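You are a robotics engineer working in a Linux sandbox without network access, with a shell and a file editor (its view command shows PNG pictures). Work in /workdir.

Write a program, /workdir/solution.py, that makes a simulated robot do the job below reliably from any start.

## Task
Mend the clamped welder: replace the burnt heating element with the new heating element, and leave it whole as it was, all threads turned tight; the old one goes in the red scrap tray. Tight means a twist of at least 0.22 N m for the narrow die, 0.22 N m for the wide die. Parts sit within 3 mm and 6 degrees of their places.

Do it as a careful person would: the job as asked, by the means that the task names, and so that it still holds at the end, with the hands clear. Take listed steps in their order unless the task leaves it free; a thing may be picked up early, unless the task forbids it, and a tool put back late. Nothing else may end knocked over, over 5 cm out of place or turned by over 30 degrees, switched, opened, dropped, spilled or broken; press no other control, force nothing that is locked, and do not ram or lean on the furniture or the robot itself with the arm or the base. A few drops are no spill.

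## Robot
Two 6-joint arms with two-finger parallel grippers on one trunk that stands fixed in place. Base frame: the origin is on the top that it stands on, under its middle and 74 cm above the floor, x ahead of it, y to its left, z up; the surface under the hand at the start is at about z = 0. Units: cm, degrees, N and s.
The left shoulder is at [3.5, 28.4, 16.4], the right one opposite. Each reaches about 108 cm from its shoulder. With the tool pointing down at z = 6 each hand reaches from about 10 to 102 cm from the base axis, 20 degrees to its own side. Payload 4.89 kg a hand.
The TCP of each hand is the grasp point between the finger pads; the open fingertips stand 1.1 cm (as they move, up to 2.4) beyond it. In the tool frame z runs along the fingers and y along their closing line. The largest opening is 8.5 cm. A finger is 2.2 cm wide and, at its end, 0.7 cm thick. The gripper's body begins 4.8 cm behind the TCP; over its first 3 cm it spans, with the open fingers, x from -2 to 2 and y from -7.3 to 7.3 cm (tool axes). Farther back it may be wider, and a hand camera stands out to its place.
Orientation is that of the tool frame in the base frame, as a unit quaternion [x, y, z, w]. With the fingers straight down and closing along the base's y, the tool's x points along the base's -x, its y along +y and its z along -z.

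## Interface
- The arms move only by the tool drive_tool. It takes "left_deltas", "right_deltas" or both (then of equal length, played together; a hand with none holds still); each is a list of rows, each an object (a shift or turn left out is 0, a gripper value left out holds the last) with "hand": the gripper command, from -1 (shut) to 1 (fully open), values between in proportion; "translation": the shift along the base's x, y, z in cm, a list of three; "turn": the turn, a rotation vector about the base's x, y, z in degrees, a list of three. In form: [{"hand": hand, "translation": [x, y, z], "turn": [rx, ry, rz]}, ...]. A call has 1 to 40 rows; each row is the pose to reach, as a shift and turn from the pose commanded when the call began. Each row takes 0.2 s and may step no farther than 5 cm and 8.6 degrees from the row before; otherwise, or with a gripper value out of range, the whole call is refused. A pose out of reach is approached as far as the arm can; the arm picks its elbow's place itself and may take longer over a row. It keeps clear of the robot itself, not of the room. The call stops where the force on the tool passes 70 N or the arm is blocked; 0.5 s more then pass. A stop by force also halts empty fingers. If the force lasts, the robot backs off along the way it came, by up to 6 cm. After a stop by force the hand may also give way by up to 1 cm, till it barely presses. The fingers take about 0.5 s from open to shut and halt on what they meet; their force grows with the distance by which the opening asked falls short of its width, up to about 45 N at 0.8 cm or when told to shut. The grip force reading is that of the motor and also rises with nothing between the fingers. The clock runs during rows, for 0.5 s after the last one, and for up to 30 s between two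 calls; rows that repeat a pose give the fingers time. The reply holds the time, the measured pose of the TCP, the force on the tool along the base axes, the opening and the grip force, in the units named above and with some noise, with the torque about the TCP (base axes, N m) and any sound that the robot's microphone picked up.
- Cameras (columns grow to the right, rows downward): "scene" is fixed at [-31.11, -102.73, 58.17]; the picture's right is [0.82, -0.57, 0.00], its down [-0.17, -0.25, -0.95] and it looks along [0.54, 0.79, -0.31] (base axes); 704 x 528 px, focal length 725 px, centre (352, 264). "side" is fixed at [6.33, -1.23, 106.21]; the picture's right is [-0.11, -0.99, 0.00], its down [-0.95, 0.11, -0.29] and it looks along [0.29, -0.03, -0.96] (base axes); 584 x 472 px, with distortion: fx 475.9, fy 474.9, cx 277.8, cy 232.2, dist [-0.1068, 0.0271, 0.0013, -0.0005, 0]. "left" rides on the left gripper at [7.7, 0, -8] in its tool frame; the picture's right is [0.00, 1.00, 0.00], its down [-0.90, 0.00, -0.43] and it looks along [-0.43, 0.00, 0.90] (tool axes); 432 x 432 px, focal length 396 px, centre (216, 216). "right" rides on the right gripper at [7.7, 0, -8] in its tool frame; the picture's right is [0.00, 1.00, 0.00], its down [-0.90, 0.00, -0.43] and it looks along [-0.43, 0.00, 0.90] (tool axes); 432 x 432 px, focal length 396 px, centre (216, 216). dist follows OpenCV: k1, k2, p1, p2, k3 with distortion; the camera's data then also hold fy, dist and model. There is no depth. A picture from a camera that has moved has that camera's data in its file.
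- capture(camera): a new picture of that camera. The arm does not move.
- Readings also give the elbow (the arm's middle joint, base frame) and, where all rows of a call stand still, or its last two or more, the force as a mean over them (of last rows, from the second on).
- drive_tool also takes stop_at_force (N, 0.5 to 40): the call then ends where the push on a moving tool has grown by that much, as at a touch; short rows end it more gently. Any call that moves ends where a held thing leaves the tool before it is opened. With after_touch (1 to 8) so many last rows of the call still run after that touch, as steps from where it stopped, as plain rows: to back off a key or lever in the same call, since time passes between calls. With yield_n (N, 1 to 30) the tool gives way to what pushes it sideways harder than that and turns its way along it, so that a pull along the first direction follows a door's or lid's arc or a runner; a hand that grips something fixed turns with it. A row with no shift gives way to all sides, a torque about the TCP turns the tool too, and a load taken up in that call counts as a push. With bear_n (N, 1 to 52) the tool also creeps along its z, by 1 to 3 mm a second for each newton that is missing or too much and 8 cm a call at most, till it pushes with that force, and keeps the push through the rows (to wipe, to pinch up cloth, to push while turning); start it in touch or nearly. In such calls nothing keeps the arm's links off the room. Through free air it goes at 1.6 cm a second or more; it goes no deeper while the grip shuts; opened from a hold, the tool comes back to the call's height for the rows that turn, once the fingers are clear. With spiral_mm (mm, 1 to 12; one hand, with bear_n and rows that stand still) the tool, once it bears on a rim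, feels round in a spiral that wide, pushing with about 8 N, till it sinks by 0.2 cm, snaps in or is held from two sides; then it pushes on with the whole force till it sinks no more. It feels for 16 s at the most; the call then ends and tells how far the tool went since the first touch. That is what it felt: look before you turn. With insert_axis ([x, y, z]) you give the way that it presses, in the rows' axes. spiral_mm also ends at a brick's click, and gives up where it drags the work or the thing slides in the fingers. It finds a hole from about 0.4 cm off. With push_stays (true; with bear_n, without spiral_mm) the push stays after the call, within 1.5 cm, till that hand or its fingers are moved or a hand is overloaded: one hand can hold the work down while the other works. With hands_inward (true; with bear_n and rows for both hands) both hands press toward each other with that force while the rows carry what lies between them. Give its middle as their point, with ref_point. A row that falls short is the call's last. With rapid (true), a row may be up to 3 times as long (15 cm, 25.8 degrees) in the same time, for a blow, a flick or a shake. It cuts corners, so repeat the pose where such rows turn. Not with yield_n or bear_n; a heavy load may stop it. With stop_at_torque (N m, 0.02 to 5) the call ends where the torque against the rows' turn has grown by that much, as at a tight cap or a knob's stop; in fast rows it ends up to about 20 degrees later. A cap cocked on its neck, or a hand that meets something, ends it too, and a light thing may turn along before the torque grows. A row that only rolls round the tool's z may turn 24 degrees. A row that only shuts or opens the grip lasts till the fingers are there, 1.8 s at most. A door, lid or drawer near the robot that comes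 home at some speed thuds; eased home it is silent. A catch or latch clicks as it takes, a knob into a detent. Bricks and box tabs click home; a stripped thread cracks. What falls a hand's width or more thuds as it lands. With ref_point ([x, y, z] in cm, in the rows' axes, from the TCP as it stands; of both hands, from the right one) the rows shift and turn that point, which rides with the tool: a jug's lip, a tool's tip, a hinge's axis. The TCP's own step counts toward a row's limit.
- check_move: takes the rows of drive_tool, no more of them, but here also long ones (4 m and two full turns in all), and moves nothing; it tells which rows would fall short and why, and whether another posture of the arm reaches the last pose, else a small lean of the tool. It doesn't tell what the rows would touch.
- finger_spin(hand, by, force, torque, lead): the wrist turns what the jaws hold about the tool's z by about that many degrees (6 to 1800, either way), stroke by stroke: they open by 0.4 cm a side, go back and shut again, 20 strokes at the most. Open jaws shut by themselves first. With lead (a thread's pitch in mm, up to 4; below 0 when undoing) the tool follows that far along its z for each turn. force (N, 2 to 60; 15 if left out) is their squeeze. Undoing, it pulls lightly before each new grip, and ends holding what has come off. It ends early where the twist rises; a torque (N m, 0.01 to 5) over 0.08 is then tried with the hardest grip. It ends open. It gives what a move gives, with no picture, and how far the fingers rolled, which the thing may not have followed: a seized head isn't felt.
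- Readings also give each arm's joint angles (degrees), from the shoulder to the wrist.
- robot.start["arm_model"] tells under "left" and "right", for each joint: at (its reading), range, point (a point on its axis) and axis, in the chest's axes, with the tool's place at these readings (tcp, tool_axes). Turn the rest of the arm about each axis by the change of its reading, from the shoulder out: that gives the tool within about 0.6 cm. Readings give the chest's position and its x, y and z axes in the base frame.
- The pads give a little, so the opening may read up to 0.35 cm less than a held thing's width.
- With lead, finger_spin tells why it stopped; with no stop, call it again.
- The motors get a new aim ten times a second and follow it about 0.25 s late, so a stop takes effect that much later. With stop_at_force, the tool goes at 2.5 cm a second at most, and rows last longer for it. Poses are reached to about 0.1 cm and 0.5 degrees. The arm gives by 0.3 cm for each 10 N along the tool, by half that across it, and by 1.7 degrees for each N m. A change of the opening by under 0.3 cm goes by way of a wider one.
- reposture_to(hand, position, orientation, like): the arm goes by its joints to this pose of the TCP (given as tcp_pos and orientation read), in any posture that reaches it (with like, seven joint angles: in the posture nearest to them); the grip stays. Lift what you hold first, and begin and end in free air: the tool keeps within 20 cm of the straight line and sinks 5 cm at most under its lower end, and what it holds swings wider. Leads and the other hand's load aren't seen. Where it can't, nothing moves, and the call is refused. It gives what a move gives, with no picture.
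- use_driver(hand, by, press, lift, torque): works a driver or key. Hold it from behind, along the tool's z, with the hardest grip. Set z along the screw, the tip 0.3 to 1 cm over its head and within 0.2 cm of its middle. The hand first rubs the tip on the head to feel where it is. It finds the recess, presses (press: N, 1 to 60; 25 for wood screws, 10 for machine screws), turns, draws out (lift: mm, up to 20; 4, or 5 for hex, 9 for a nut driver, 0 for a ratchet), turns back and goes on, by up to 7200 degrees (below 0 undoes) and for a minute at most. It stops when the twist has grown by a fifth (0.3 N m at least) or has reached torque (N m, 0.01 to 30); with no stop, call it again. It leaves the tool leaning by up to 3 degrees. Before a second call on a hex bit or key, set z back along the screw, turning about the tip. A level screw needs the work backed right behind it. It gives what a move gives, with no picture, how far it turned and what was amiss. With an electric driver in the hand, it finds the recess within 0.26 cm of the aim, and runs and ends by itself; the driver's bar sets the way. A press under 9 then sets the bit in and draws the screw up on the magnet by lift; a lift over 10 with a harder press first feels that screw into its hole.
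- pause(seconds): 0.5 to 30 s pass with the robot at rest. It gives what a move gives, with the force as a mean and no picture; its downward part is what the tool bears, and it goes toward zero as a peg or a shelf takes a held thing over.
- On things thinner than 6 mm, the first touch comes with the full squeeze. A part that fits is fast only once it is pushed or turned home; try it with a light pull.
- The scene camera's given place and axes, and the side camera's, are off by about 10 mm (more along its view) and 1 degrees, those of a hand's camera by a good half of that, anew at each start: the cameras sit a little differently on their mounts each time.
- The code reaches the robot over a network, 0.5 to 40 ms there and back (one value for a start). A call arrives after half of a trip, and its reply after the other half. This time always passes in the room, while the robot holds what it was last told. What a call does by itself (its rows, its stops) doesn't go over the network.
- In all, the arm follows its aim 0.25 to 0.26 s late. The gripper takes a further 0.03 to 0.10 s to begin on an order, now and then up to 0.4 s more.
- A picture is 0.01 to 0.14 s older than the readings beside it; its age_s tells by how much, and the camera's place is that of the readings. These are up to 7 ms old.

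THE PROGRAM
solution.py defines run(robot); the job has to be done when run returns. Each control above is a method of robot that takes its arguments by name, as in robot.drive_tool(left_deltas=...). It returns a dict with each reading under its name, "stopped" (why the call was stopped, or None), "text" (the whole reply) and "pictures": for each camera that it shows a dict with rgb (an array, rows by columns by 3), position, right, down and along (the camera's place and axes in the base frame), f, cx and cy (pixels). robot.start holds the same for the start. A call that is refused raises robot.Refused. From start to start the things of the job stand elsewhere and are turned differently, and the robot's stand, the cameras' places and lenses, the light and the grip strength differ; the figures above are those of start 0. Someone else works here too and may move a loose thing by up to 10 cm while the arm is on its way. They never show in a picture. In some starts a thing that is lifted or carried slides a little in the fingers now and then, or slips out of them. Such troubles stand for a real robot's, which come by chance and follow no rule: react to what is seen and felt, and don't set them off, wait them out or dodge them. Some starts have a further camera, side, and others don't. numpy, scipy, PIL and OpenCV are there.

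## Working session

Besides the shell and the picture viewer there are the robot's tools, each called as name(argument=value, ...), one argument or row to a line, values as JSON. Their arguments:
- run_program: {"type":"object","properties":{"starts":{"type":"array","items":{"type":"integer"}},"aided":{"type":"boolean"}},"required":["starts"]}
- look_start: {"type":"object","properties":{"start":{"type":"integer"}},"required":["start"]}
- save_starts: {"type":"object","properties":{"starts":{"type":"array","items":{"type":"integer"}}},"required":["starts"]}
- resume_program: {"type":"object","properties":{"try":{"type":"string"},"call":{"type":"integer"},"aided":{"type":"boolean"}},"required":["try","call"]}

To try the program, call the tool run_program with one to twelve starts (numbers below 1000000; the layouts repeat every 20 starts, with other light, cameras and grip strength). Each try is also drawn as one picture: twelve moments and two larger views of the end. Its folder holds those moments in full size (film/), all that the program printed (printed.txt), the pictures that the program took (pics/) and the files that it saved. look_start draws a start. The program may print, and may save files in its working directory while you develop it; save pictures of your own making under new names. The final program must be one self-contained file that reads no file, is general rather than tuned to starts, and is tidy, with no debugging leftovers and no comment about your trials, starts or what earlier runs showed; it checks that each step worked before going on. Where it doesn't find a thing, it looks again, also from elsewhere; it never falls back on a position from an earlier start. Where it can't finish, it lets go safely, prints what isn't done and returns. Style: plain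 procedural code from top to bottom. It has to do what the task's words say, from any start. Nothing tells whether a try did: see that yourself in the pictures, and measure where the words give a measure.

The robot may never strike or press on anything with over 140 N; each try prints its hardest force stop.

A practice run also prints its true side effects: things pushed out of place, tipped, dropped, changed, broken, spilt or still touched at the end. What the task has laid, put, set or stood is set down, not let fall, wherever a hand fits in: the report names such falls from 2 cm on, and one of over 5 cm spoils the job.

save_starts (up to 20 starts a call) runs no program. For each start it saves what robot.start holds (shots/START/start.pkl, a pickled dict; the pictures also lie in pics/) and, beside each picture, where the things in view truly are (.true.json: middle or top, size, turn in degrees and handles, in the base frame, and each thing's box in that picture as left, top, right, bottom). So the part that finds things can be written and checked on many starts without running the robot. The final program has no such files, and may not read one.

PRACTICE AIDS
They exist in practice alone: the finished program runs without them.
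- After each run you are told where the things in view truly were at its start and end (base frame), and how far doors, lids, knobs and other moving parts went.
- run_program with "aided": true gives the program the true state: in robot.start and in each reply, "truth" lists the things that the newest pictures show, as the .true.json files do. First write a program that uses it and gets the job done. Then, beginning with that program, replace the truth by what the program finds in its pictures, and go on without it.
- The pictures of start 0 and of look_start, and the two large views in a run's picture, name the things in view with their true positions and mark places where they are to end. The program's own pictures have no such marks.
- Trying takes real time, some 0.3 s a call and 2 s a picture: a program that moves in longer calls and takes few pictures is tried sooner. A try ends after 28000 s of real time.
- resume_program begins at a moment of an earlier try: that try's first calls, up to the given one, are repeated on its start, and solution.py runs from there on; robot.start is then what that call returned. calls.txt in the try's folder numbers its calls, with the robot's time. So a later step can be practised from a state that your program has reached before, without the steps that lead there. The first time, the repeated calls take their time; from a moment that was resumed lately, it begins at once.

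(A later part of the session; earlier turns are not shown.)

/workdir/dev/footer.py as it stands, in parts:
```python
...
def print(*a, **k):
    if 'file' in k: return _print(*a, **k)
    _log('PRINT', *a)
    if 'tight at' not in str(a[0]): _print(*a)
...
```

```bash
cd /workdir; cat src/60_job*; cat dev/build.sh dev/footer.py dev/lg.sh
```

```text
# ---------------------------------------------------------------- handling the parts

STROKE = 2 * 164
THREAD_PITCH = 0.125
STROKE_RISE = THREAD_PITCH * STROKE / 360
TIGHT = 0.40
TRIES = 6


def usual_grip(name):
    """The tool's pose in the part's frame for the grip that fits it: across its width, from above."""
    x, tips = PARTS[name].grip
    return frame((x, 0, tips + tip_reach(PARTS[name].size[1]))) @ TOOL_DOWN


def hand_clearance(job, tool, opening, width):
    """The least room between the fingers, open or shut, and the table or the welder."""
    points = carry(tool, joined(fingers(opening, 0), fingers(width, 0))["edges"][:, 0])
    return min(points[:, 2].min() - job.table, clearance(points, posed(BODY, job.welder)["solids"]).min())


def choose_grip(job, name):
    """A grip on a loose part that has room and hasn't failed: its name, the tool in the part's frame, the width."""
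    width = PARTS[name].size[1]
    grips = [("usual", raised(usual_grip(name), rise), width) for rise in (0, 0.25, 0.5)]
    if PARTS[name].shape is ELEMENT:
        grips += [(f"faces {turn}", upright(FLANGE, 0, 0.9 + tip_reach(0), turn) @ TOOL_DOWN, 0.56) for turn in (90, -90)]
    usable = []
    for kind, grip, across in grips:
        tool = job.places[name] @ grip
        if hand_clearance(job, tool, across + 1.2, across) > 0.08 and abs(wrist_angle(tool)) < WRIST_RANGE:
            usable.append((kind, grip, across))
    if not usable:
        raise Setback(f"there is no room to grip the {name}")
    return min(usable, key=lambda entry: job.blocked.count((name, entry[0])))


def is_seated(job, name, distance=0.25, angle=3.0):
    seat = seat_of(job, name)
    off, turn = apart(facing_like(name, job.places[name], seat), seat)
    return off < distance and turn < angle


def on_stud(job, name):
    off = carry(inverse(seat_of(job, name)), job.places[name][:3, 3])
    return name in (NARROW, WIDE) and np.linalg.norm(off[:2]) < 0.4 and off[2] < 1.2


def at_wrist(tool, angle):
    """The same tool pose, rolled so that the wrist stands at this angle."""
    return tool @ upright(0, 0, 0, wrist_angle(tool) - angle)


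def regrip_die(job, name, tool, wrist):
    """Lets the die go, rolls the wrist to an end of its range and grips it again."""
    width = PARTS[name].size[1]
    open_to(job, width + 1.2)
    roll(job, wrist - job.wrist)
    go(job, at_wrist(tool, wrist_angle(job.tool)))
    shut_on(job, name, width, inverse(usual_grip(name)))


def unscrew(job, name):
    """Turns a die off its stud, stroke by stroke, until it follows a light pull."""
    tool = job.places[name] @ usual_grip(name)
    for stroke in range(14):
        regrip_die(job, name, raised(tool, stroke * STROKE_RISE), -STROKE / 2)
        roll(job, STROKE, STROKE_RISE)
        if not feel(job, (0, 0, 1.2), 10, 0.15):
            job.strokes[name] = max(job.strokes.get(name, 0), stroke + 1)
            return
    raise Setback(f"the {name} doesn't come off")


def pick(job, name):
    """Grips a part where it lies and lifts it free.  Returns whether the grip is the usual one."""
    fitted = is_seated(job, name, 0.4, 4) or on_stud(job, name)
    kind, grip, width = ("usual", usual_grip(name), PARTS[name].size[1]) if fitted else choose_grip(job, name)
    open_to(job, WIDEST)
    travel(job, job.places[name] @ grip @ frame((0, 0, -6)))
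    seen = confirm(job, name, job.places[name], snap(job), job.views.pop(name, ()))
    if fitted:
        seen = at_height(seat_of(job, name), job.places[name][2, 3])
    job.places[name] = job.origin = seen
    tool = seen @ grip

    open_to(job, width + 1.3)
    depth = PARTS[name].size[2] - grip[2, 3] + 2.4 + 0.8
    go(job, tool @ frame((0, 0, -depth)))
    if feel(job, tool[:3, 3] - job.tool[:3, 3], 8, 0.4) and apart(job.tool, tool)[0] > 0.4:
        job.blocked.append((name, kind))
        raise Setback(f"something is in the way of the fingers at the {name}")
    if on_stud(job, name):
        unscrew(job, name)
    else:
        settle(job, tool, 0.08)
        shut_on(job, name, width, inverse(job.tool) @ seen)
        job.in_hand = frame((0, -job.in_hand[1, 3] + inverse(grip)[1, 3], 0)) @ job.in_hand
    if feel(job, (0, 0, PARTS[name].clear + 0.5), 35, 0.4):
        raise Setback(f"the {name} doesn't come free")
    return kind == "usual"


def release(job):
    name = job.held
    open_to(job, job.held_width + 1.1)
    go(job, raised(job.tool, PARTS[name].size[2] + 3))


def set_down(job, place):
    """Carries the held part over a place and lowers it until it stands there."""
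    name = job.held
    travel(job, raised(place, 4) @ inverse(job.in_hand))
    measure_in_hand(job)
    go(job, raised(place, 3.5) @ inverse(job.in_hand))
    touched = feel(job, (0, 0, -2.8), 4, 0.4) or feel(job, (0, 0, -1.5), 3, 0.1)
    if not touched or job.places[name][2, 3] > place[2, 3] + 0.5:
        return False
    job.places[name] = at_height(upright(*job.places[name][:3, 3], yaw_of(job.places[name])), place[2, 3])
    release(job)
    return True


def park(job):
    """Sets the held part down on a free spot of the table."""
    name, tried = job.held, []
    while len(tried) < 3:
        tried.append(job.spots.pop(name) if name in job.spots else free_spot(job, name, tried))
        if set_down(job, tried[-1]):
            return
    raise Setback(f"the {name} can't be set down")


def scrap(job):
    """Lays the held element into the tray and checks that it lies there."""
    name = job.held
    for _ in range(3):
        place = raised(facing_like(SCRAP, job.places[SCRAP], job.welder), TRAY_FLOOR)
        travel(job, place @ frame((8, 0, CARRY_HEIGHT)) @ inverse(job.in_hand))
        try:
            place = raised(confirm(job, SCRAP, raised(place, -TRAY_FLOOR), snap(job)), TRAY_FLOOR)
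        except Setback:
            locate(job, SCRAP)
            continue
        if set_down(job, place):
            return
    raise Setback(f"the {name} doesn't go into the tray")


def hover(job, place, nudge):
    """Brings the held part just over its place, allowing for how it sits in the fingers."""
    name = job.held
    above = raised(place, PARTS[name].clear) @ frame((*nudge, 0))
    travel(job, raised(above, 2) @ inverse(job.in_hand))
    measure_in_hand(job)
    settle(job, above @ inverse(job.in_hand), 0.035)


NUDGES = [(0, 0), (0, 0), (-0.1, 0), (0.1, 0), (0, 0.08), (0, -0.08), (-0.2, 0), (0.2, 0)]


def fit_part(job):
    """Lowers the held part into its seat, and checks there that it sits right."""
    name = job.held
    thing, seat = PARTS[name], seat_of(job, name)
    for nudge in NUDGES:
        hover(job, seat, nudge)
        feel(job, (0, 0, 0.5 - thing.clear), thing.push, 0.2) or feel(job, (0, 0, -1.2), thing.push, 0.1)
        if job.places[name][2, 3] < seat[2, 3] + 0.2:
            break
    else:
        raise Setback(f"the {name} doesn't go into its seat")
    release(job)
    job.places[name] = confirm(job, name, seat, snap(job))
    if not is_seated(job, name):
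        raise Setback(f"the {name} doesn't sit right")


def twist(job):
    """The torque with which the hand turns a die on."""
    return job.reply["left_wrist_torque"][2]


def screw_on(job):
    """Starts the held die on its stud, runs it down and turns it tight."""
    name = job.held
    seat = seat_of(job, name)
    travel(job, raised(seat, 3.5) @ inverse(job.in_hand))
    for nudge in NUDGES:
        roll(job, STROKE / 2 - job.wrist)
        hover(job, at_wrist(seat @ usual_grip(name), STROKE / 2) @ inverse(usual_grip(name)), nudge)
        if np.linalg.norm(job.in_hand[:2, 3]) > 0.3 or tilt_of(job.in_hand @ TOOL_DOWN) > 3:
            raise Setback(f"the {name} sits askew in the fingers")
        feel(job, (0, 0, -1.4), 5, 0.1)
        height = job.places[name][2, 3]
        drive(job, [{"translation": [0, 0, -0.15]}])
        roll(job, -STROKE, -STROKE_RISE)
        if feel(job, (0, 0, 1.0), 10, 0.1):
            break
    else:
        raise Setback(f"the {name} doesn't take the thread")

    tool = at_height(seat, height) @ usual_grip(name)
    for stroke in range(1, 14):
        regrip_die(job, name, raised(tool, -stroke * STROKE_RISE), STROKE / 2)
        if stroke < job.strokes[name] - 1:
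            ran = roll(job, -STROKE, -STROKE_RISE, stop_at_torque=0.2)
        else:
            ran = roll(job, 40 - STROKE, -STROKE_RISE, step=8, stop_at_torque=0.12)
        while not ran and twist(job) < TIGHT and job.wrist > 2 - WRIST_RANGE:
            drive(job, [{"turn": [0, 0, -2.5]}] * 2)
        if twist(job) >= TIGHT:
            break
    else:
        raise Setback(f"the {name} doesn't get tight")
    print(f"{name}: tight at {twist(job):.2f} N m")
    release(job)
    job.places[name] = seat


def put_back(job):
    set_down(job, job.origin)


def lower_and_open(job):
    feel(job, (0, 0, job.table - job.tool[2, 3]), 5, 0.4)
    open_to(job, WIDEST)


def let_go(job):
    """Empties the hand in the safest way that works, and lifts it."""
    in_place = job.held and (on_stud(job, job.held) or is_seated(job, job.held, 0.6, 6))
    for way in (release if in_place else park, put_back, lower_and_open):
        if job.held:
            with suppress(Setback):
                way(job)
    open_to(job, max(job.gap, 3))
    with suppress(Setback):
        go(job, at_height(job.tool, max(job.tool[2, 3], job.table + 13)))


def move_part(job, name, put, *sought):
    """Finds the sought things, picks a part and puts it with the given step; after a setback it tries anew."""
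    sought = list(sought)
    for _ in range(TRIES):
        try:
            while sought:
                locate(job, sought[-1])
                sought.pop()
            if pick(job, name):
                put(job)
                return
            park(job)
        except Setback as setback:
            print(f"setback: {setback}")
            let_go(job)
            sought = sought or [name]
    raise Setback(f"too many setbacks with the {name}")


# ---------------------------------------------------------------- the job

def prepare(job):
    stow_right_arm(job)
    find_welder(job)
    map_table(job)
    for name in (NARROW, WIDE, GUARD, UPPER, PORCELAIN, BURNT):
        job.places[name] = seat_of(job, name)
    for name in (SCRAP, NEW):
        note_from_survey(job, name)
    for name in (UPPER, GUARD, PORCELAIN, WIDE, NARROW):
        job.spots[name] = free_spot(job, name)


def run(robot):
    job = SimpleNamespace(robot=robot, held=None, held_width=0.0, in_hand=np.eye(4), mount=np.eye(4),
                          origin=None, welder=None, table=0.0, bare=None, survey=[], places={}, spots={}, views={}, blocked=[], strokes={})
    read(job, robot.start)
    job.camera_in_tool = inverse(job.tool) @ make_view(robot.start["pictures"]["left"], job.tool, job.gap)["camera"]

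    steps = [("find the welder", prepare, ())]
    steps += [(f"take off the {name}", move_part, (name, park)) for name in (NARROW, WIDE, GUARD, UPPER, PORCELAIN)]
    steps += [(f"put the {BURNT} in the tray", move_part, (BURNT, scrap, SCRAP)),
              (f"fit the {NEW}", move_part, (NEW, fit_part, NEW))]
    steps += [(f"fit the {name}", move_part, (name, fit_part)) for name in (PORCELAIN, UPPER, GUARD)]
    steps += [(f"screw on the {name}", move_part, (name, screw_on)) for name in (WIDE, NARROW)]
    for number, (title, step, arguments) in enumerate(steps):
        try:
            step(job, *arguments)
        except (Setback, robot.Refused) as setback:
            print(f"Stopped: {setback}. Not done: " + "; ".join(title for title, _, _ in steps[number:]) + ".")
            let_go(job)
            return
    go(job, raised(job.tool, 12))
    print("The welder is mended.")
#!/bin/bash
# dev/build.sh [final | extra.py]
cd /workdir; cat src/*.py > solution.py
if [ "$1" != final ]; then cat dev/footer.py $1 >> solution.py; fi
python3 -m py_compile solution.py && wc -l solution.py


# ---- development logging
import pickle as _pk, time as _time, traceback as _tb
_L = open('log.txt', 'w'); _REC = []; _S = dict(n=0, truth={}, clock=0)
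np.set_printoptions(precision=2, suppress=True, linewidth=220)
def _log(*a): print('%4d %6.1f' % (_S['n'], _S['clock']), *a, file=_L, flush=True)
_print = print
def print(*a, **k):
    if 'file' in k: return _print(*a, **k)
    _log('PRINT', *a)
    if 'tight at' not in str(a[0]): _print(*a)
def _ps(p): return '%s y%.1f t%.1f' % (p[:3, 3], yaw_of(p), tilt_of(p))
def _tr(name):
    t = _S['truth'].get('red scrap tray' if name == SCRAP else name)
    return t and 'T %s y%s t%s z%s' % (t['centre'], t['yaw'], t['tilt'], t['foot_top_z'])
class _Proxy:
    def __init__(s, r): s.r = r; s.start = r.start; s.Refused = r.Refused
    def __getattr__(s, k):
        def f(**a):
            _S['n'] += 1
            r = getattr(s.r, k)(**a); _S['clock'] = r.get('clock', _S['clock'])
            if k == 'capture': _S['truth'] = {t['name']: t for t in r.get('truth') or [] if 'centre' in t}
            if k == 'check_move': _log('check', r['text'][:160].replace('\n', ' '))
            if k == 'drive_tool':
                rows = a.get('left_deltas') or [{}]; h = [l for l in r['text'].split('\n') if l.startswith('heard')]
                _log('  .', len(rows), {q: np.round(v, 2).tolist() for q, v in rows[-1].items()}, {q: v for q, v in a.items() if 'deltas' not in q}, r['left_tcp_pos'], 'F', r['left_ft_force'], 'T', r['left_wrist_torque'], 'g', r['left_finger_gap'], r['left_finger_force'], 'j', r['left_joint angles'][-1], (r['stopped'] or '')[:90], *h)
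            return r
        return f
def _wrap(name, after):
    g = globals()[name]
    def f(*a, **k):
        try: out = g(*a, **k)
        except Setback as e: _log(name, 'RAISED', e); raise
        after(out, *a, **k); return out
    globals()[name] = f
def _snap(v, job):
    v['n'] = _S['n']; import inspect
    _REC.append(dict(n=_S['n'], tool=job.tool, gap=job.gap, held=job.held, in_hand=job.in_hand, truth=_S['truth'], mount=job.mount, welder=job.welder, places=dict(job.places), stack=[f.function for f in inspect.stack(0)[2:12] if f.function != 'f']))
    _pk.dump(_REC, open('rec.pkl', 'wb'))
_wrap('snap', _snap)
_wrap('best_fit', lambda o, job, sh, st, vs, *a: _log('    fit', len(st), [v['n'] for v in vs], _ps(o[0]), '%.2f' % o[1]))
_wrap('find_welder', lambda o, job: _log('WELDER', _ps(job.welder), job.mount[:3, 3], turn_of(job.mount), _tr(UPPER)))
_wrap('confirm', lambda o, job, name, pose, *a: _log('CONFIRM', name, _ps(o), 'd', (inverse(pose) @ o)[:3, 3], _tr(name)))
_wrap('locate', lambda o, job, name: _log('LOCATE', name, _ps(job.places[name]), _tr(name)))
_wrap('recognise', lambda o, job, name, *a: _log('RECOG', name, o[0] is not None and _ps(o[0]), '%.2f' % o[1]))
def _inh(o, job):
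    d = usual_grip(job.held) @ job.in_hand
    _log('INHAND', job.held, d[:3, 3], turn_of(d), _ps(job.tool @ job.in_hand), _tr(job.held))
_wrap('measure_in_hand', _inh)
_wrap('free_spot', lambda o, job, name, *a: _log('SPOT', name, _ps(o)))
_wrap('choose_grip', lambda o, job, name: _log('GRIP', name, o[0], o[1][:3, 3]))
_wrap('feel', lambda o, job, *a: job.held and _log('FEEL', job.held, o, _ps(job.places[job.held]), 'seat', (inverse(seat_of(job, job.held)) @ job.places[job.held])[:3, 3]))
_wrap('move_part', lambda o, job, name, put, *a: _log('DONE', name, put.__name__))
_run = run
def run(robot):
    try: _run(_Proxy(robot))
    except Exception: _log(_tb.format_exc()); _print('CRASH', _tb.format_exc()[-300:])
    _print('t=%.0f' % _S['clock'])
#!/bin/bash
# dev/lg.sh rundir from to  : compact log lines with drive calls
awk -v a=$2 -v b=$3 '($1>=a && $1<=b)' $1/log.txt | grep -v '    fit' | sed "s/'translation'/t/; s/'turn'/r/; s/stopped in row/S/; s/(left hand): //; s/the force on the tool changed by as much as was asked/touch/; s/'stop_at_force'/saf/; s/ {} / /" | cut -c1-${4:-210}
```

```bash
cd /workdir; cat dev/dv.py; ls runs | tail -30; ls dev
```

```text
import pickle,glob,sys,time
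for _f in ['src/10_geometry.py','src/20_shapes.py','src/30_vision.py']: exec(open('/workdir/'+_f).read())
np.set_printoptions(precision=2,suppress=True,linewidth=200)
def load(path,gap=8.5):
    p=pickle.load(open(path,'rb')); T=np.eye(4); T[:3,3],T[:3,:3]=p['left']
    p['right']=np.cross(p['down'],p['along'])
    v=make_view(p,T,gap); v['truth']={t['name']:t for t in (p['truth'] or []) if 'centre' in t}; return v
def overlay(v,items,mount,sc=2,crop=None):
    im=cv2.resize(v['rgb'][:,:,::-1],None,fx=sc,fy=sc,interpolation=cv2.INTER_CUBIC)
    for shape,pose in items:
        P,px,n,off,m=match_edges(shape,pose,v,mount,1.0)
        for q,w in zip(px,m):
            c=((q+0.5)*sc-0.5)
            cv2.circle(im,(int(c[0]*16),int(c[1]*16)),14,(0,255,0) if w>0.5 else (255,0,255),-1,cv2.LINE_AA,4)
    return im
def sheet(ims,cols,out='/workdir/dev/v1.png'):
    ims=list(ims)
    H=max(i.shape[0] for i in ims); W=max(i.shape[1] for i in ims)
    ims=[cv2.copyMakeBorder(i,0,H-i.shape[0],0,W-i.shape[1],0) for i in ims]
    while len(ims)%cols: ims.append(np.zeros_like(ims[0]))
    cv2.imwrite(out,np.vstack([np.hstack(ims[r:r+cols]) for r in range(0,len(ims),cols)]))
RUNS=sorted(glob.glob('/workdir/runs/01[56]_*'))
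def true_welder(v):
    c=v['truth']['upper half plate']['centre']; return upright(c[0],c[1],0,-90)
import json
def run_views(d):
    out={}
    for r in pickle.load(open(d+'/rec.pkl','rb')):
        out[r['n']]=r
    return out
def run_view(d,r,idx):
    fs=sorted(glob.glob(d+'/pics/*_left.png'))[1:]
    f=fs[idx]; p=json.load(open(f[:-3]+'json')); p['rgb']=cv2.imread(f)[:,:,::-1]
    return make_view(p,r['tool'],r['gap'])
015_start29
016_start30
016_start31
016_start32
016_start33
016_start34
016_start35
016_start36
016_start37
016_start38
016_start39
017_start0
017_start27
018_start0
019_start0
019_start23
019_start27
020_start0
020_start23
020_start27
021_start41
021_start42
021_start43
021_start44
021_start45
021_start46
021_start47
021_start48
021_start49
021_start50
arm.py
build.sh
cal.pkl
dv.py
e1.py
e10.py
e11.py
e12.py
e13.py
e14.py
e2.py
e3.py
e4.py
e5.py
e6.py
e7.py
e8.py
e9.py
el.pkl
footer.py
lg.sh
lib.py
m_scene0.png
m_scene1.png
m_side0.png
m_side1.png
mont.py
shapes_dev.py
t1.py
t10.py
t11.py
t2.py
t20.py
t21.py
t22.py
t23.py
t24.py
t25.py
t26.py
t27.py
t28.py
t29.py
t3.py
t30.py
t31.py
t4.py
t5.py
t6.py
t7.py
t8.py
t9.py
tab.py
tile.py
v1.png
v2.png
v3.png
v4.png
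x1.py
```

```bash
cd /workdir; for s in 41 42 43 44 45 46 47 48 49 50; do echo "== $s"; grep -E "PRINT|DONE" runs/021_start$s/log.txt | cut -c1-130 | awk '{printf "%s | ", $0} END {print ""}' | sed 's/  */ /g' | cut -c1-900; done; ls runs/021_start45 runs/021_start45/film
```

```text
== 41
 95 169.9 DONE narrow die park | 151 275.0 DONE wide die park | 167 298.4 DONE terminal guard park | 183 320.7 DONE upper half plate park | 201 344.2 DONE porcelain bridge park | 226 381.7 DONE burnt heating element scrap | 256 423.8 DONE new heating element fit_part | 281 454.0 DONE porcelain bridge fit_part | 304 482.6 DONE upper half plate fit_part | 325 513.2 DONE terminal guard fit_part | 383 611.7 PRINT wide die: tight at 0.48 N m | 385 613.8 DONE wide die screw_on | 462 731.3 PRINT narrow die: tight at 0.47 N m | 464 734.1 DONE narrow die screw_on | 465 735.7 PRINT The welder is mended. | 
== 42
 95 170.3 DONE narrow die park | 151 278.0 DONE wide die park | 167 301.3 DONE terminal guard park | 183 322.6 DONE upper half plate park | 199 344.0 DONE porcelain bridge park | 239 404.7 PRINT setback: the burnt heating element doesn't go into the tray | 302 504.8 PRINT setback: the burnt heating element doesn't go into the tray | 364 604.5 PRINT setback: the burnt heating element doesn't go into the tray | 414 684.7 PRINT setback: the burnt heating element doesn't go into the tray | 464 765.3 PRINT setback: the burnt heating element doesn't go into the tray | 514 844.7 PRINT setback: the burnt heating element doesn't go into the tray | 523 858.9 PRINT Stopped: too many setbacks with the burnt heating element. Not done: put the burnt heating element in the tray; | 
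== 43
 95 166.8 DONE narrow die park | 151 270.4 DONE wide die park | 167 293.5 DONE terminal guard park | 184 316.1 DONE upper half plate park | 200 337.1 DONE porcelain bridge park | 241 396.8 PRINT setback: the burnt heating element doesn't go into the tray | 290 473.0 PRINT setback: the burnt heating element doesn't go into the tray | 351 565.6 PRINT setback: the burnt heating element doesn't go into the tray | 400 641.8 PRINT setback: the burnt heating element doesn't go into the tray | 450 718.9 PRINT setback: the burnt heating element doesn't go into the tray | 499 795.4 PRINT setback: the burnt heating element doesn't go into the tray | 508 809.1 PRINT Stopped: too many setbacks with the burnt heating element. Not done: put the burnt heating element in the tray; | 
== 44
 95 167.7 DONE narrow die park | 151 272.6 DONE wide die park | 167 296.1 DONE terminal guard park | 184 318.9 DONE upper half plate park | 200 340.1 DONE porcelain bridge park | 241 401.5 PRINT setback: the burnt heating element doesn't go into the tray | 293 483.1 PRINT setback: the burnt heating element doesn't go into the tray | 343 562.8 PRINT setback: the burnt heating element doesn't go into the tray | 393 642.2 PRINT setback: the burnt heating element doesn't go into the tray | 443 721.9 PRINT setback: the burnt heating element doesn't go into the tray | 493 802.0 PRINT setback: the burnt heating element doesn't go into the tray | 502 815.9 PRINT Stopped: too many setbacks with the burnt heating element. Not done: put the burnt heating element in the tray; | 
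== 45
 95 169.7 DONE narrow die park | 145 266.3 PRINT setback: the wide die slipped out of the fingers | 255 407.9 DONE wide die park | 273 433.3 DONE terminal guard park | 289 455.1 DONE upper half plate park | 305 476.7 DONE porcelain bridge park | 346 537.5 PRINT setback: the burnt heating element doesn't go into the tray | 365 560.2 PRINT setback: there is no room to grip the burnt heating element | 393 602.1 PRINT setback: there is no room to grip the burnt heating element | 436 669.4 PRINT setback: there is no room to grip the burnt heating element | 482 742.7 PRINT setback: there is no room to grip the burnt heating element | 531 818.7 PRINT setback: there is no room to grip the burnt heating element | 532 821.2 PRINT Stopped: too many setbacks with the burnt heating element. Not done: put the burnt heating element in the tray; | 
== 46
 95 165.4 DONE narrow die park | 151 268.7 DONE wide die park | 168 292.9 DONE terminal guard park | 186 315.7 DONE upper half plate park | 202 336.9 DONE porcelain bridge park | 207 345.2 PRINT setback: the arm fell short of its aim | 212 350.7 PRINT setback: the arm fell short of its aim | 217 356.2 PRINT setback: the arm fell short of its aim | 222 361.5 PRINT setback: the arm fell short of its aim | 227 367.0 PRINT setback: the arm fell short of its aim | 232 372.3 PRINT setback: the arm fell short of its aim | 233 373.2 PRINT Stopped: too many setbacks with the burnt heating element. Not done: put the burnt heating element in the tray; | 
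== 47
 101 167.6 DONE narrow die park | 150 257.6 PRINT setback: the wide die slipped out of the fingers | 238 365.4 PRINT setback: the wide die wasn't found | 249 377.2 PRINT setback: the arm fell short of its aim | 308 448.3 PRINT setback: there is no room to grip the wide die | 315 455.2 PRINT setback: there is no room to grip the wide die | 322 462.1 PRINT setback: there is no room to grip the wide die | 323 463.3 PRINT Stopped: too many setbacks with the wide die. Not done: take off the wide die; take off the terminal guard; take | 
== 48
 102 169.3 DONE narrow die park | 158 274.9 DONE wide die park | 176 299.9 DONE terminal guard park | 192 322.6 DONE upper half plate park | 208 344.0 DONE porcelain bridge park | 335 543.5 PRINT setback: the burnt heating element slipped out of the fingers | 341 552.1 PRINT setback: the arm fell short of its aim | 346 557.4 PRINT setback: the arm fell short of its aim | 351 562.7 PRINT setback: the arm fell short of its aim | 356 567.9 PRINT setback: the arm fell short of its aim | 361 573.1 PRINT setback: the arm fell short of its aim | 362 574.1 PRINT Stopped: too many setbacks with the burnt heating element. Not done: put the burnt heating element in the tray; | 
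== 49
 110 168.9 DONE narrow die park | 167 276.1 DONE wide die park | 183 300.9 DONE terminal guard park | 200 323.6 DONE upper half plate park | 216 345.6 DONE porcelain bridge park | 218 348.4 PRINT setback: the arm fell short of its aim | 220 350.1 PRINT setback: the arm fell short of its aim | 222 351.8 PRINT setback: the arm fell short of its aim | 224 353.4 PRINT setback: the arm fell short of its aim | 226 355.1 PRINT setback: the arm fell short of its aim | 228 356.8 PRINT setback: the arm fell short of its aim | 229 357.7 PRINT Stopped: too many setbacks with the burnt heating element. Not done: put the burnt heating element in the tray; | 
== 50
 88 151.7 PRINT setback: the narrow die slipped out of the fingers | 157 236.1 PRINT setback: there is no room to grip the narrow die | 164 243.0 PRINT setback: there is no room to grip the narrow die | 171 249.8 PRINT setback: there is no room to grip the narrow die | 244 344.0 PRINT setback: there is no room to grip the narrow die | 251 351.2 PRINT setback: there is no room to grip the narrow die | 252 352.4 PRINT Stopped: too many setbacks with the narrow die. Not done: take off the narrow die; take off the wide die; take o | 
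runs/021_start45:
calls.txt
film
film.png
log.txt
pics
printed.txt
rec.pkl
solution.py

runs/021_start45/film:
00_0s.png
01_32s.png
02_82s.png
03_104s.png
04_149s.png
05_188s.png
06_263s.png
07_330s.png
08_458s.png
09_565s.png
10_748s.png
11_822s.png
```

```bash
cd /workdir; for s in 41 42 43 44 45 46 47 48 49 50; do echo "== $s"; grep -E "INHAND" runs/021_start$s/log.txt | cut -c1-90 | sed 's/  */ /g' | sed 's/INHAND//' | awk -F'[' '{print $1 "[" $2 "[" $3}' | head -14; done
```

```text
== 41
 90 162.5  narrow die [-0.08 -0.03 0. ] [ 0.01 -0.37 -0. ] 
 146 267.2  wide die [-0.14 -0.04 -0.03] [-0.07 0.05 -0. ] 
 162 290.9  terminal guard [-0.01 -0.05 0.01] [-0.21 0.21 -0.2 ] 
 178 312.7  upper half plate [-0.02 -0.04 -0.02] [ 0.02 0.18 -0.15] 
 196 336.7  porcelain bridge [-0.06 -0.05 0.02] [-0.28 0.33 0.03] 
 221 373.7  burnt heating element [-0.07 -0.05 0.06] [ 0.1 -0.07 -0.08] 
 244 411.0  new heating element [-0.07 -0.02 0.03] [ 0.03 0.27 -0.04] 
 269 440.7  porcelain bridge [-0.03 -0.07 0.02] [-0.07 0.3 0.03] 
 292 468.6  upper half plate [-0.05 -0.04 -0.04] [0.06 0.13 0.24] 
 315 498.4  terminal guard [-0.01 -0.04 0.04] [-0.15 -0.04 -0.07] 
 339 533.7  wide die [0.06 0.03 0.1 ] [-0.01 0.09 0. ] 
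 398 635.0  narrow die [0.11 0.02 0. ] [ 0.07 -0.39 -0. ] 
== 42
 90 161.9  narrow die [0.13 0.07 0.01] [-0.04 0.17 -0. ] 
 146 270.3  wide die [-0.02 0.06 -0.01] [0.09 3.07 0. ] 
 162 293.9  terminal guard [ 0.01 0.05 -0.05] [-0.28 0.11 -0.15] 
 178 315.7  upper half plate [0.05 0.02 0.03] [ 0.08 -0.04 0.17] 
 194 336.3  porcelain bridge [ 0.04 0.05 -0.07] [-0.15 -0.18 -0.04] 
 242 409.9  burnt heating element [ 0.01 0.05 -0.03] [ 0.22 -0.26 0.1 ] 
 305 509.7  burnt heating element [-0.06 0.06 -0. ] [-0.09 -0.45 0.07] 
 367 609.6  burnt heating element [-0.03 0.05 0.1 ] [-0.38 -0.18 0.28] 
 417 690.0  burnt heating element [ 0.04 0.03 -0.06] [-0. -0.39 0.14] 
 467 770.4  burnt heating element [0.02 0.01 0.01] [-0.05 -0.5 0.28] 
 517 849.9  burnt heating element [-0.08 0.02 0.01] [-0.21 -0.36 0.24] 
== 43
 90 159.3  narrow die [ 0.12 0.02 -0.1 ] [-0.04 -0.7 0. ] 
 146 263.0  wide die [ 0.11 0.06 -0.02] [ 0.12 -0.4 -0. ] 
 162 285.8  terminal guard [0.06 0.04 0. ] [ 0.04 0.31 -0.09] 
 179 308.6  upper half plate [0.01 0.04 0.02] [0.07 0.09 0.23] 
 195 329.5  porcelain bridge [ 0.08 0.04 -0.03] [-0.05 -0.14 -0.19] 
 244 401.6  burnt heating element [-0.01 0.01 0.02] [-0.07 -0.31 0.22] 
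 293 477.9  burnt heating element [-0. 0. 0.05] [-0.07 0.16 0.38] 
 354 570.4  burnt heating element [0.01 0.08 0.04] [ 0.12 0.39 -0.09] 
 403 646.7  burnt heating element [-0.04 0.06 0. ] [ 0.26 0.08 -0.04] 
 453 723.8  burnt heating element [-0.04 0.01 0.02] [-0.15 0.35 0.24] 
 502 800.3  burnt heating element [-0.08 -0.01 0.08] [-0.24 0.07 0.14] 
== 44
 90 160.2  narrow die [-0.04 -0.08 -0. ] [ 0.01 -0.21 -0. ] 
 146 265.1  wide die [-0.04 -0.07 0. ] [-0.09 -0.36 0. ] 
 162 288.2  terminal guard [-0.02 -0.06 -0.13] [0.06 0.92 0.18] 
 179 311.3  upper half plate [-0.05 -0.07 0.07] [-0.05 0.35 -0.06] 
 195 332.5  porcelain bridge [ 0.1 -0.08 0.06] [ 0.06 -0.1 -0.04] 
 244 406.4  burnt heating element [ 0.05 -0.03 0.07] [-0.15 -0.22 -0.18] 
 296 488.2  burnt heating element [ 0.04 -0.09 0. ] [-0.29 -0.06 0.08] 
 346 567.8  burnt heating element [ 0. -0.04 -0. ] [ 0.19 -0.23 0.09] 
 396 647.3  burnt heating element [ 0.02 -0.04 -0.06] [ 0.02 -0.52 -0.27] 
 446 727.1  burnt heating element [-0.06 -0.07 -0.02] [ 0.27 -0.36 0.09] 
 496 807.1  burnt heating element [ 0. -0.06 -0.02] [ 0.1 -0.22 -0.01] 
== 45
 90 162.0  narrow die [-0.1 -0.05 0. ] [-0.04 -0.22 0. ] 
 250 400.2  wide die [-0.04 -0.06 0. ] [-0.1 0.17 0.24] 
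 268 425.7  terminal guard [ 0.06 -0.03 0. ] [-0.05 0.24 0.17] 
 284 447.6  upper half plate [ 0.02 -0.05 0.01] [ 0. -0.11 0.16] 
 300 468.9  porcelain bridge [-0.03 -0.05 0.02] [0.05 0.24 0.12] 
 353 543.1  burnt heating element [-0.04 -0.03 -0.48] [-0.35 -4.2 -0.21] 
== 46
 90 158.1  narrow die [-0.04 -0.01 0.01] [ 0.01 -0.05 -0. ] 
 146 261.8  wide die [ 0. -0.02 -0.01] [-0.11 -0.4 0. ] 
 163 284.9  terminal guard [-0.02 -0.04 -0.14] [ 0.01 0.39 -0. ] 
 181 308.6  upper half plate [0.02 0.01 0.02] [0.18 0.16 0.12] 
 197 329.2  porcelain bridge [-0.06 -0.04 0.07] [0.02 0.21 0.05] 
== 47
 96 160.3  narrow die [-0. -0.07 0.11] [-0. 0.05 -0. ] 
== 48
 97 161.9  narrow die [ 0.1 0. -0.01] [-0.08 -0.36 0. ] 
 153 267.1  wide die [ 0.05 -0.02 0.01] [-0.11 -0.22 0. ] 
 171 292.6  terminal guard [ 0.04 -0.02 -0.06] [-0.09 0.16 0.22] 
 187 314.2  upper half plate [ 0.05 -0.02 0.02] [-0.14 -0.35 -0.1 ] 
 203 336.4  porcelain bridge [-0.01 0.02 0.02] [ 0.4 -0.03 -0.16] 
== 49
 105 161.3  narrow die [0.07 0. 0.01] [-0.04 -0.19 0. ] 
 162 268.5  wide die [ 0.13 0.02 -0.01] [-0.04 -0.56 0. ] 
 178 293.5  terminal guard [-0.03 0.02 -0.03] [ 0.33 0.21 -0.02] 
 195 316.0  upper half plate [0.03 0.01 0.06] [-0.1 0. 0.02] 
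 211 337.9  porcelain bridge [ 0.04 0.01 -0.05] [ 0.07 0.1 -0.01] 
== 50
```

```bash
cd /workdir; dev/lg.sh runs/021_start45 141 146 200; echo; dev/lg.sh runs/021_start47 146 151 200; echo; dev/lg.sh runs/021_start50 85 89 200; echo; dev/lg.sh runs/021_start48 205 212 200; dev/lg.sh runs/021_start48 330 336 200; cat runs/021_start50/printed.txt | tail -5
```

```text
 141  254.0   . 14 {t: [-0.0, 0.01, 0.11], r: [0.0, 0.0, 328.0]} [38.21, 3.02, 9.4] F [-0.7, -0.4, -0.9] T [0.0, 0.0, -0.01] g 4.85 40.0 j 163.8 
 142  256.1   . 8 {t: [0.0, 0.0, 1.2]} {saf: 10} [38.17, 3.03, 10.6] F [0.1, -0.1, -0.4] T [0.01, 0.01, 0.0] g 4.85 0.0 j 163.9 
 142  256.1 FEEL wide die False [38.18  3.02  7.5 ] y128.9 t0.3 seat [-0.01  0.02  2.08]
 143  257.7   . 5 {t: [0.0, 0.0, 2.0]} {saf: 35} [38.17, 3.04, 12.61] F [0.4, -0.2, -0.9] T [-0.03, 0.01, -0.01] g 4.85 38.6 j 163.9 
 143  257.7 FEEL wide die False [38.18  3.03  9.51] y128.9 t0.3 seat [-0.02  0.02  4.09]
 144  262.6   . 22 {t: [0.01, -0.01, 0.12], r: [0.2, -0.16, -153.24]} [38.23, 3.03, 12.71] F [-0.3, 0.2, -0.7] T [-0.02, 0.01, 0.0] g 4.85 38.8 j 10.6 
 145  266.3   . 19 {t: [-21.53, -0.02, -5.61], r: [-0.07, -0.05, -65.68]} [21.77, 3.2, 12.76] F [-0.3, -0.7, 0.3] T [0.0, 0.03, 0.0] g 0.0 33.2 j -40.7 S 16 the held thing left the tool; the commanded
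 145  266.3 PRINT setback: the wide die slipped out of the fingers
 146  267.2   . 1 {'hand': -0.29} [21.84, 3.18, 12.75] F [0.0, -0.2, 0.0] T [-0.03, 0.01, 0.01] g 3.0 0.0 j -40.8 

 146  249.9   . 1 {'hand': -1.0} [28.22, -7.05, 9.23] F [2.0, 3.7, 3.3] T [-0.03, 0.07, -0.01] g 4.95 40.2 j -163.9 
 147  253.2   . 14 {t: [-0.01, 0.01, 0.11], r: [0.0, 0.0, 328.0]} [28.17, -7.02, 9.28] F [0.0, 0.3, 0.0] T [0.0, -0.04, -0.02] g 4.95 39.6 j 163.9 
 148  255.3   . 8 {t: [0.0, 0.0, 1.2]} {saf: 10} [28.12, -6.98, 10.4] F [0.2, 0.0, -0.7] T [-0.03, 0.0, 0.01] g 4.95 39.2 j 163.8 
 148  255.3 FEEL wide die False [28.13 -6.99  7.3 ] y112.6 t0.3 seat [ 0.   -0.05  1.89]
 149  256.9   . 5 {t: [0.0, 0.0, 2.0]} {saf: 35} [28.15, -7.09, 12.61] F [-0.3, -0.3, 2.0] T [-0.01, -0.03, 0.0] g 3.81 0.7 j 164.1 
 149  256.9 FEEL wide die False [28.17 -7.1   9.51] y112.7 t0.4 seat [ 0.11 -0.    4.1 ]
 150  257.6   . 22 {t: [0.02, -0.0, 0.11], r: [0.38, -0.01, -152.02]} [28.13, -7.07, 12.53] F [-0.1, 0.1, -0.3] T [-0.01, 0.01, 0.02] g 0.02 32.1 j 164.1 S 1 the held thing left the tool; the commande
 150  257.6 PRINT setback: the wide die slipped out of the fingers
 151  258.5   . 1 {'hand': -0.29} [28.13, -7.07, 12.53] F [-0.6, -1.1, 0.3] T [0.01, 0.0, 0.03] g 3.0 0.1 j 164.1 

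  85  147.0   . 14 {t: [0.01, 0.01, 0.11], r: [0.0, 0.0, 328.0]} [38.26, 5.96, 9.34] F [0.3, 0.5, 0.0] T [-0.02, -0.01, -0.01] g 3.48 27.7 j 163.8 
  86  149.1   . 8 {t: [0.0, 0.0, 1.2]} {saf: 10} [38.23, 6.01, 10.51] F [1.2, -0.7, -1.2] T [0.03, 0.01, 0.03] g 3.48 26.9 j 163.8 
  86  149.1 FEEL narrow die False [38.23  6.    7.42] y131.8 t0.1 seat [ 0.07 -0.01  2.02]
  87  150.6   . 5 {t: [0.0, 0.0, 2.0]} {saf: 35} [38.31, 5.98, 12.54] F [-0.2, 0.2, -0.1] T [0.02, 0.02, -0.01] g 3.05 3.0 j 163.8 
  87  150.6 FEEL narrow die False [38.31  5.97  9.45] y131.8 t0.1 seat [0.1  0.07 4.05]
  88  151.7   . 22 {t: [-0.0, -0.01, 0.16], r: [-0.02, -0.11, -155.33]} [38.24, 6.04, 12.68] F [0.3, 0.0, -0.5] T [0.0, -0.01, -0.02] g 0.0 23.0 j 159.1 S 3 the held thing left the tool; the commanded
  88  151.7 PRINT setback: the narrow die slipped out of the fingers
  89  152.6   . 1 {'hand': -0.29} [38.23, 6.04, 12.67] F [-0.1, 0.0, -0.2] T [0.02, -0.01, 0.04] g 3.0 0.1 j 159.1 

 205  339.5   . 7 {t: [0.0, 0.0, -2.8]} {saf: 4} [21.15, -17.5, 3.1] F [0.3, -0.3, -0.5] T [0.0, -0.01, 0.02] g 4.38 36.8 j -26.7 
 205  339.5 FEEL porcelain bridge False [ 21.16 -17.08   0.74] y-90.0 t0.3 seat [  7.81 -12.03  -3.79]
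 206  341.9   . 15 {t: [0.0, 0.0, -1.5]} {saf: 3} [21.14, -17.51, 2.42] F [0.6, 0.6, 1.2] T [-0.02, 0.01, -0.02] g 4.38 35.8 j -26.7 S 9 touch; the c
 206  341.9 FEEL porcelain bridge True [ 21.15 -17.09   0.06] y-90.0 t0.3 seat [  7.82 -12.04  -4.47]
 207  342.8   . 1 {'hand': 0.29} [21.13, -17.52, 2.41] F [-0.9, 0.6, -0.1] T [-0.04, 0.01, 0.03] g 5.48 0.0 j -26.7 
 208  344.0   . 3 {t: [0.0, 0.0, 4.2], r: [-0.0, -0.0, 0.0]} [21.14, -17.52, 6.66] F [-0.2, 0.8, 0.5] T [-0.04, 0.0, 0.02] g 5.48 0.1 j -26.7 
 208  344.0 DONE porcelain bridge park
 209  348.9   . 22 {t: [5.81, 44.04, 19.88], r: [19.57, 19.25, 88.26]} [26.85, 26.65, 26.45] F [-0.6, -0.3, 0.2] T [0.04, -0.01, 0.01] g 5.48 0.1 j 3.0 
 210  349.9   . 2 {t: [0.0, 0.0, 0.0], r: [0.0, 0.0, 0.0]} [26.86, 26.61, 26.46] F [0.0, -0.7, -0.8] T [0.01, -0.02, -0.03] g 5.48 0.1 j 3.2 
 211  350.6   . 1 {t: [0, 0, 0]} [26.86, 26.61, 26.46] F [0.1, -0.7, 0.0] T [-0.02, 0.02, -0.02] g 5.53 0.1 j 3.2 
 330  536.4   . 1 {t: [0, 0, 0]} [23.57, 38.71, 21.92] F [1.5, -0.4, -0.1] T [-0.08, -0.01, -0.01] g 4.79 35.9 j -127.6 
 331  536.4 RECOG scrap tray [23.15 38.91  0.1 ] y86.6 t0.2 0.42
 332  540.0   . 10 {t: [-0.35, -3.14, 4.62], r: [24.92, 0.33, -0.33]} [23.16, 35.57, 26.54] F [-0.5, 0.2, -0.6] T [-0.04, 0.04, -0.03] g 4.79 37.0 j -79.4 
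 333  540.8   . 1 {t: [0, 0, 0]} [23.15, 35.57, 26.54] F [0.5, 0.0, -1.5] T [-0.06, -0.02, 0.02] g 4.79 37.2 j -79.4 
 335  543.5   . 11 {t: [0.07, 9.38, -4.59], r: [-24.83, -0.33, 0.26]} [23.37, 44.99, 24.21] F [-0.2, -0.1, 0.0] T [0.01, 0.01, 0.01] g 0.02 29.0 j -149.3 S 11 the held thing left the tool; the command
 335  543.5 locate RAISED the burnt heating element slipped out of the fingers
 335  543.5 PRINT setback: the burnt heating element slipped out of the fingers
 336  544.4   . 1 {'hand': -0.29} [23.37, 44.98, 24.21] F [-0.7, -0.3, -0.6] T [0.0, -0.01, -0.02] g 3.0 0.1 j -149.2 
setback: there is no room to grip the narrow die
setback: there is no room to grip the narrow die
setback: there is no room to grip the narrow die
Stopped: too many setbacks with the narrow die. Not done: take off the narrow die; take off the wide die; take off the terminal guard; take off the upper half plate; take off the porcelain bridge; put the burnt heating element in the tray; fit the new heating element; fit the porcelain bridge; fit the upper half plate; fit the terminal guard; screw on the wide die; screw on the narrow die.
t=353
```

```bash
cd /workdir; python3 -c "
import cv2,glob
a=cv2.imread('runs/021_start41/film/'+sorted(__import__('os').listdir('runs/021_start41/film'))[3]); print(a.shape)
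b=cv2.imread('runs/021_start41/film/'+sorted(__import__('os').listdir('runs/021_start41/film'))[7])
import numpy as np
cv2.imwrite('dev/v1.png',cv2.resize(np.hstack([a,b]),None,fx=1.3,fy=1.3,interpolation=cv2.INTER_CUBIC))
"
```

```text
(400, 640, 3)
```

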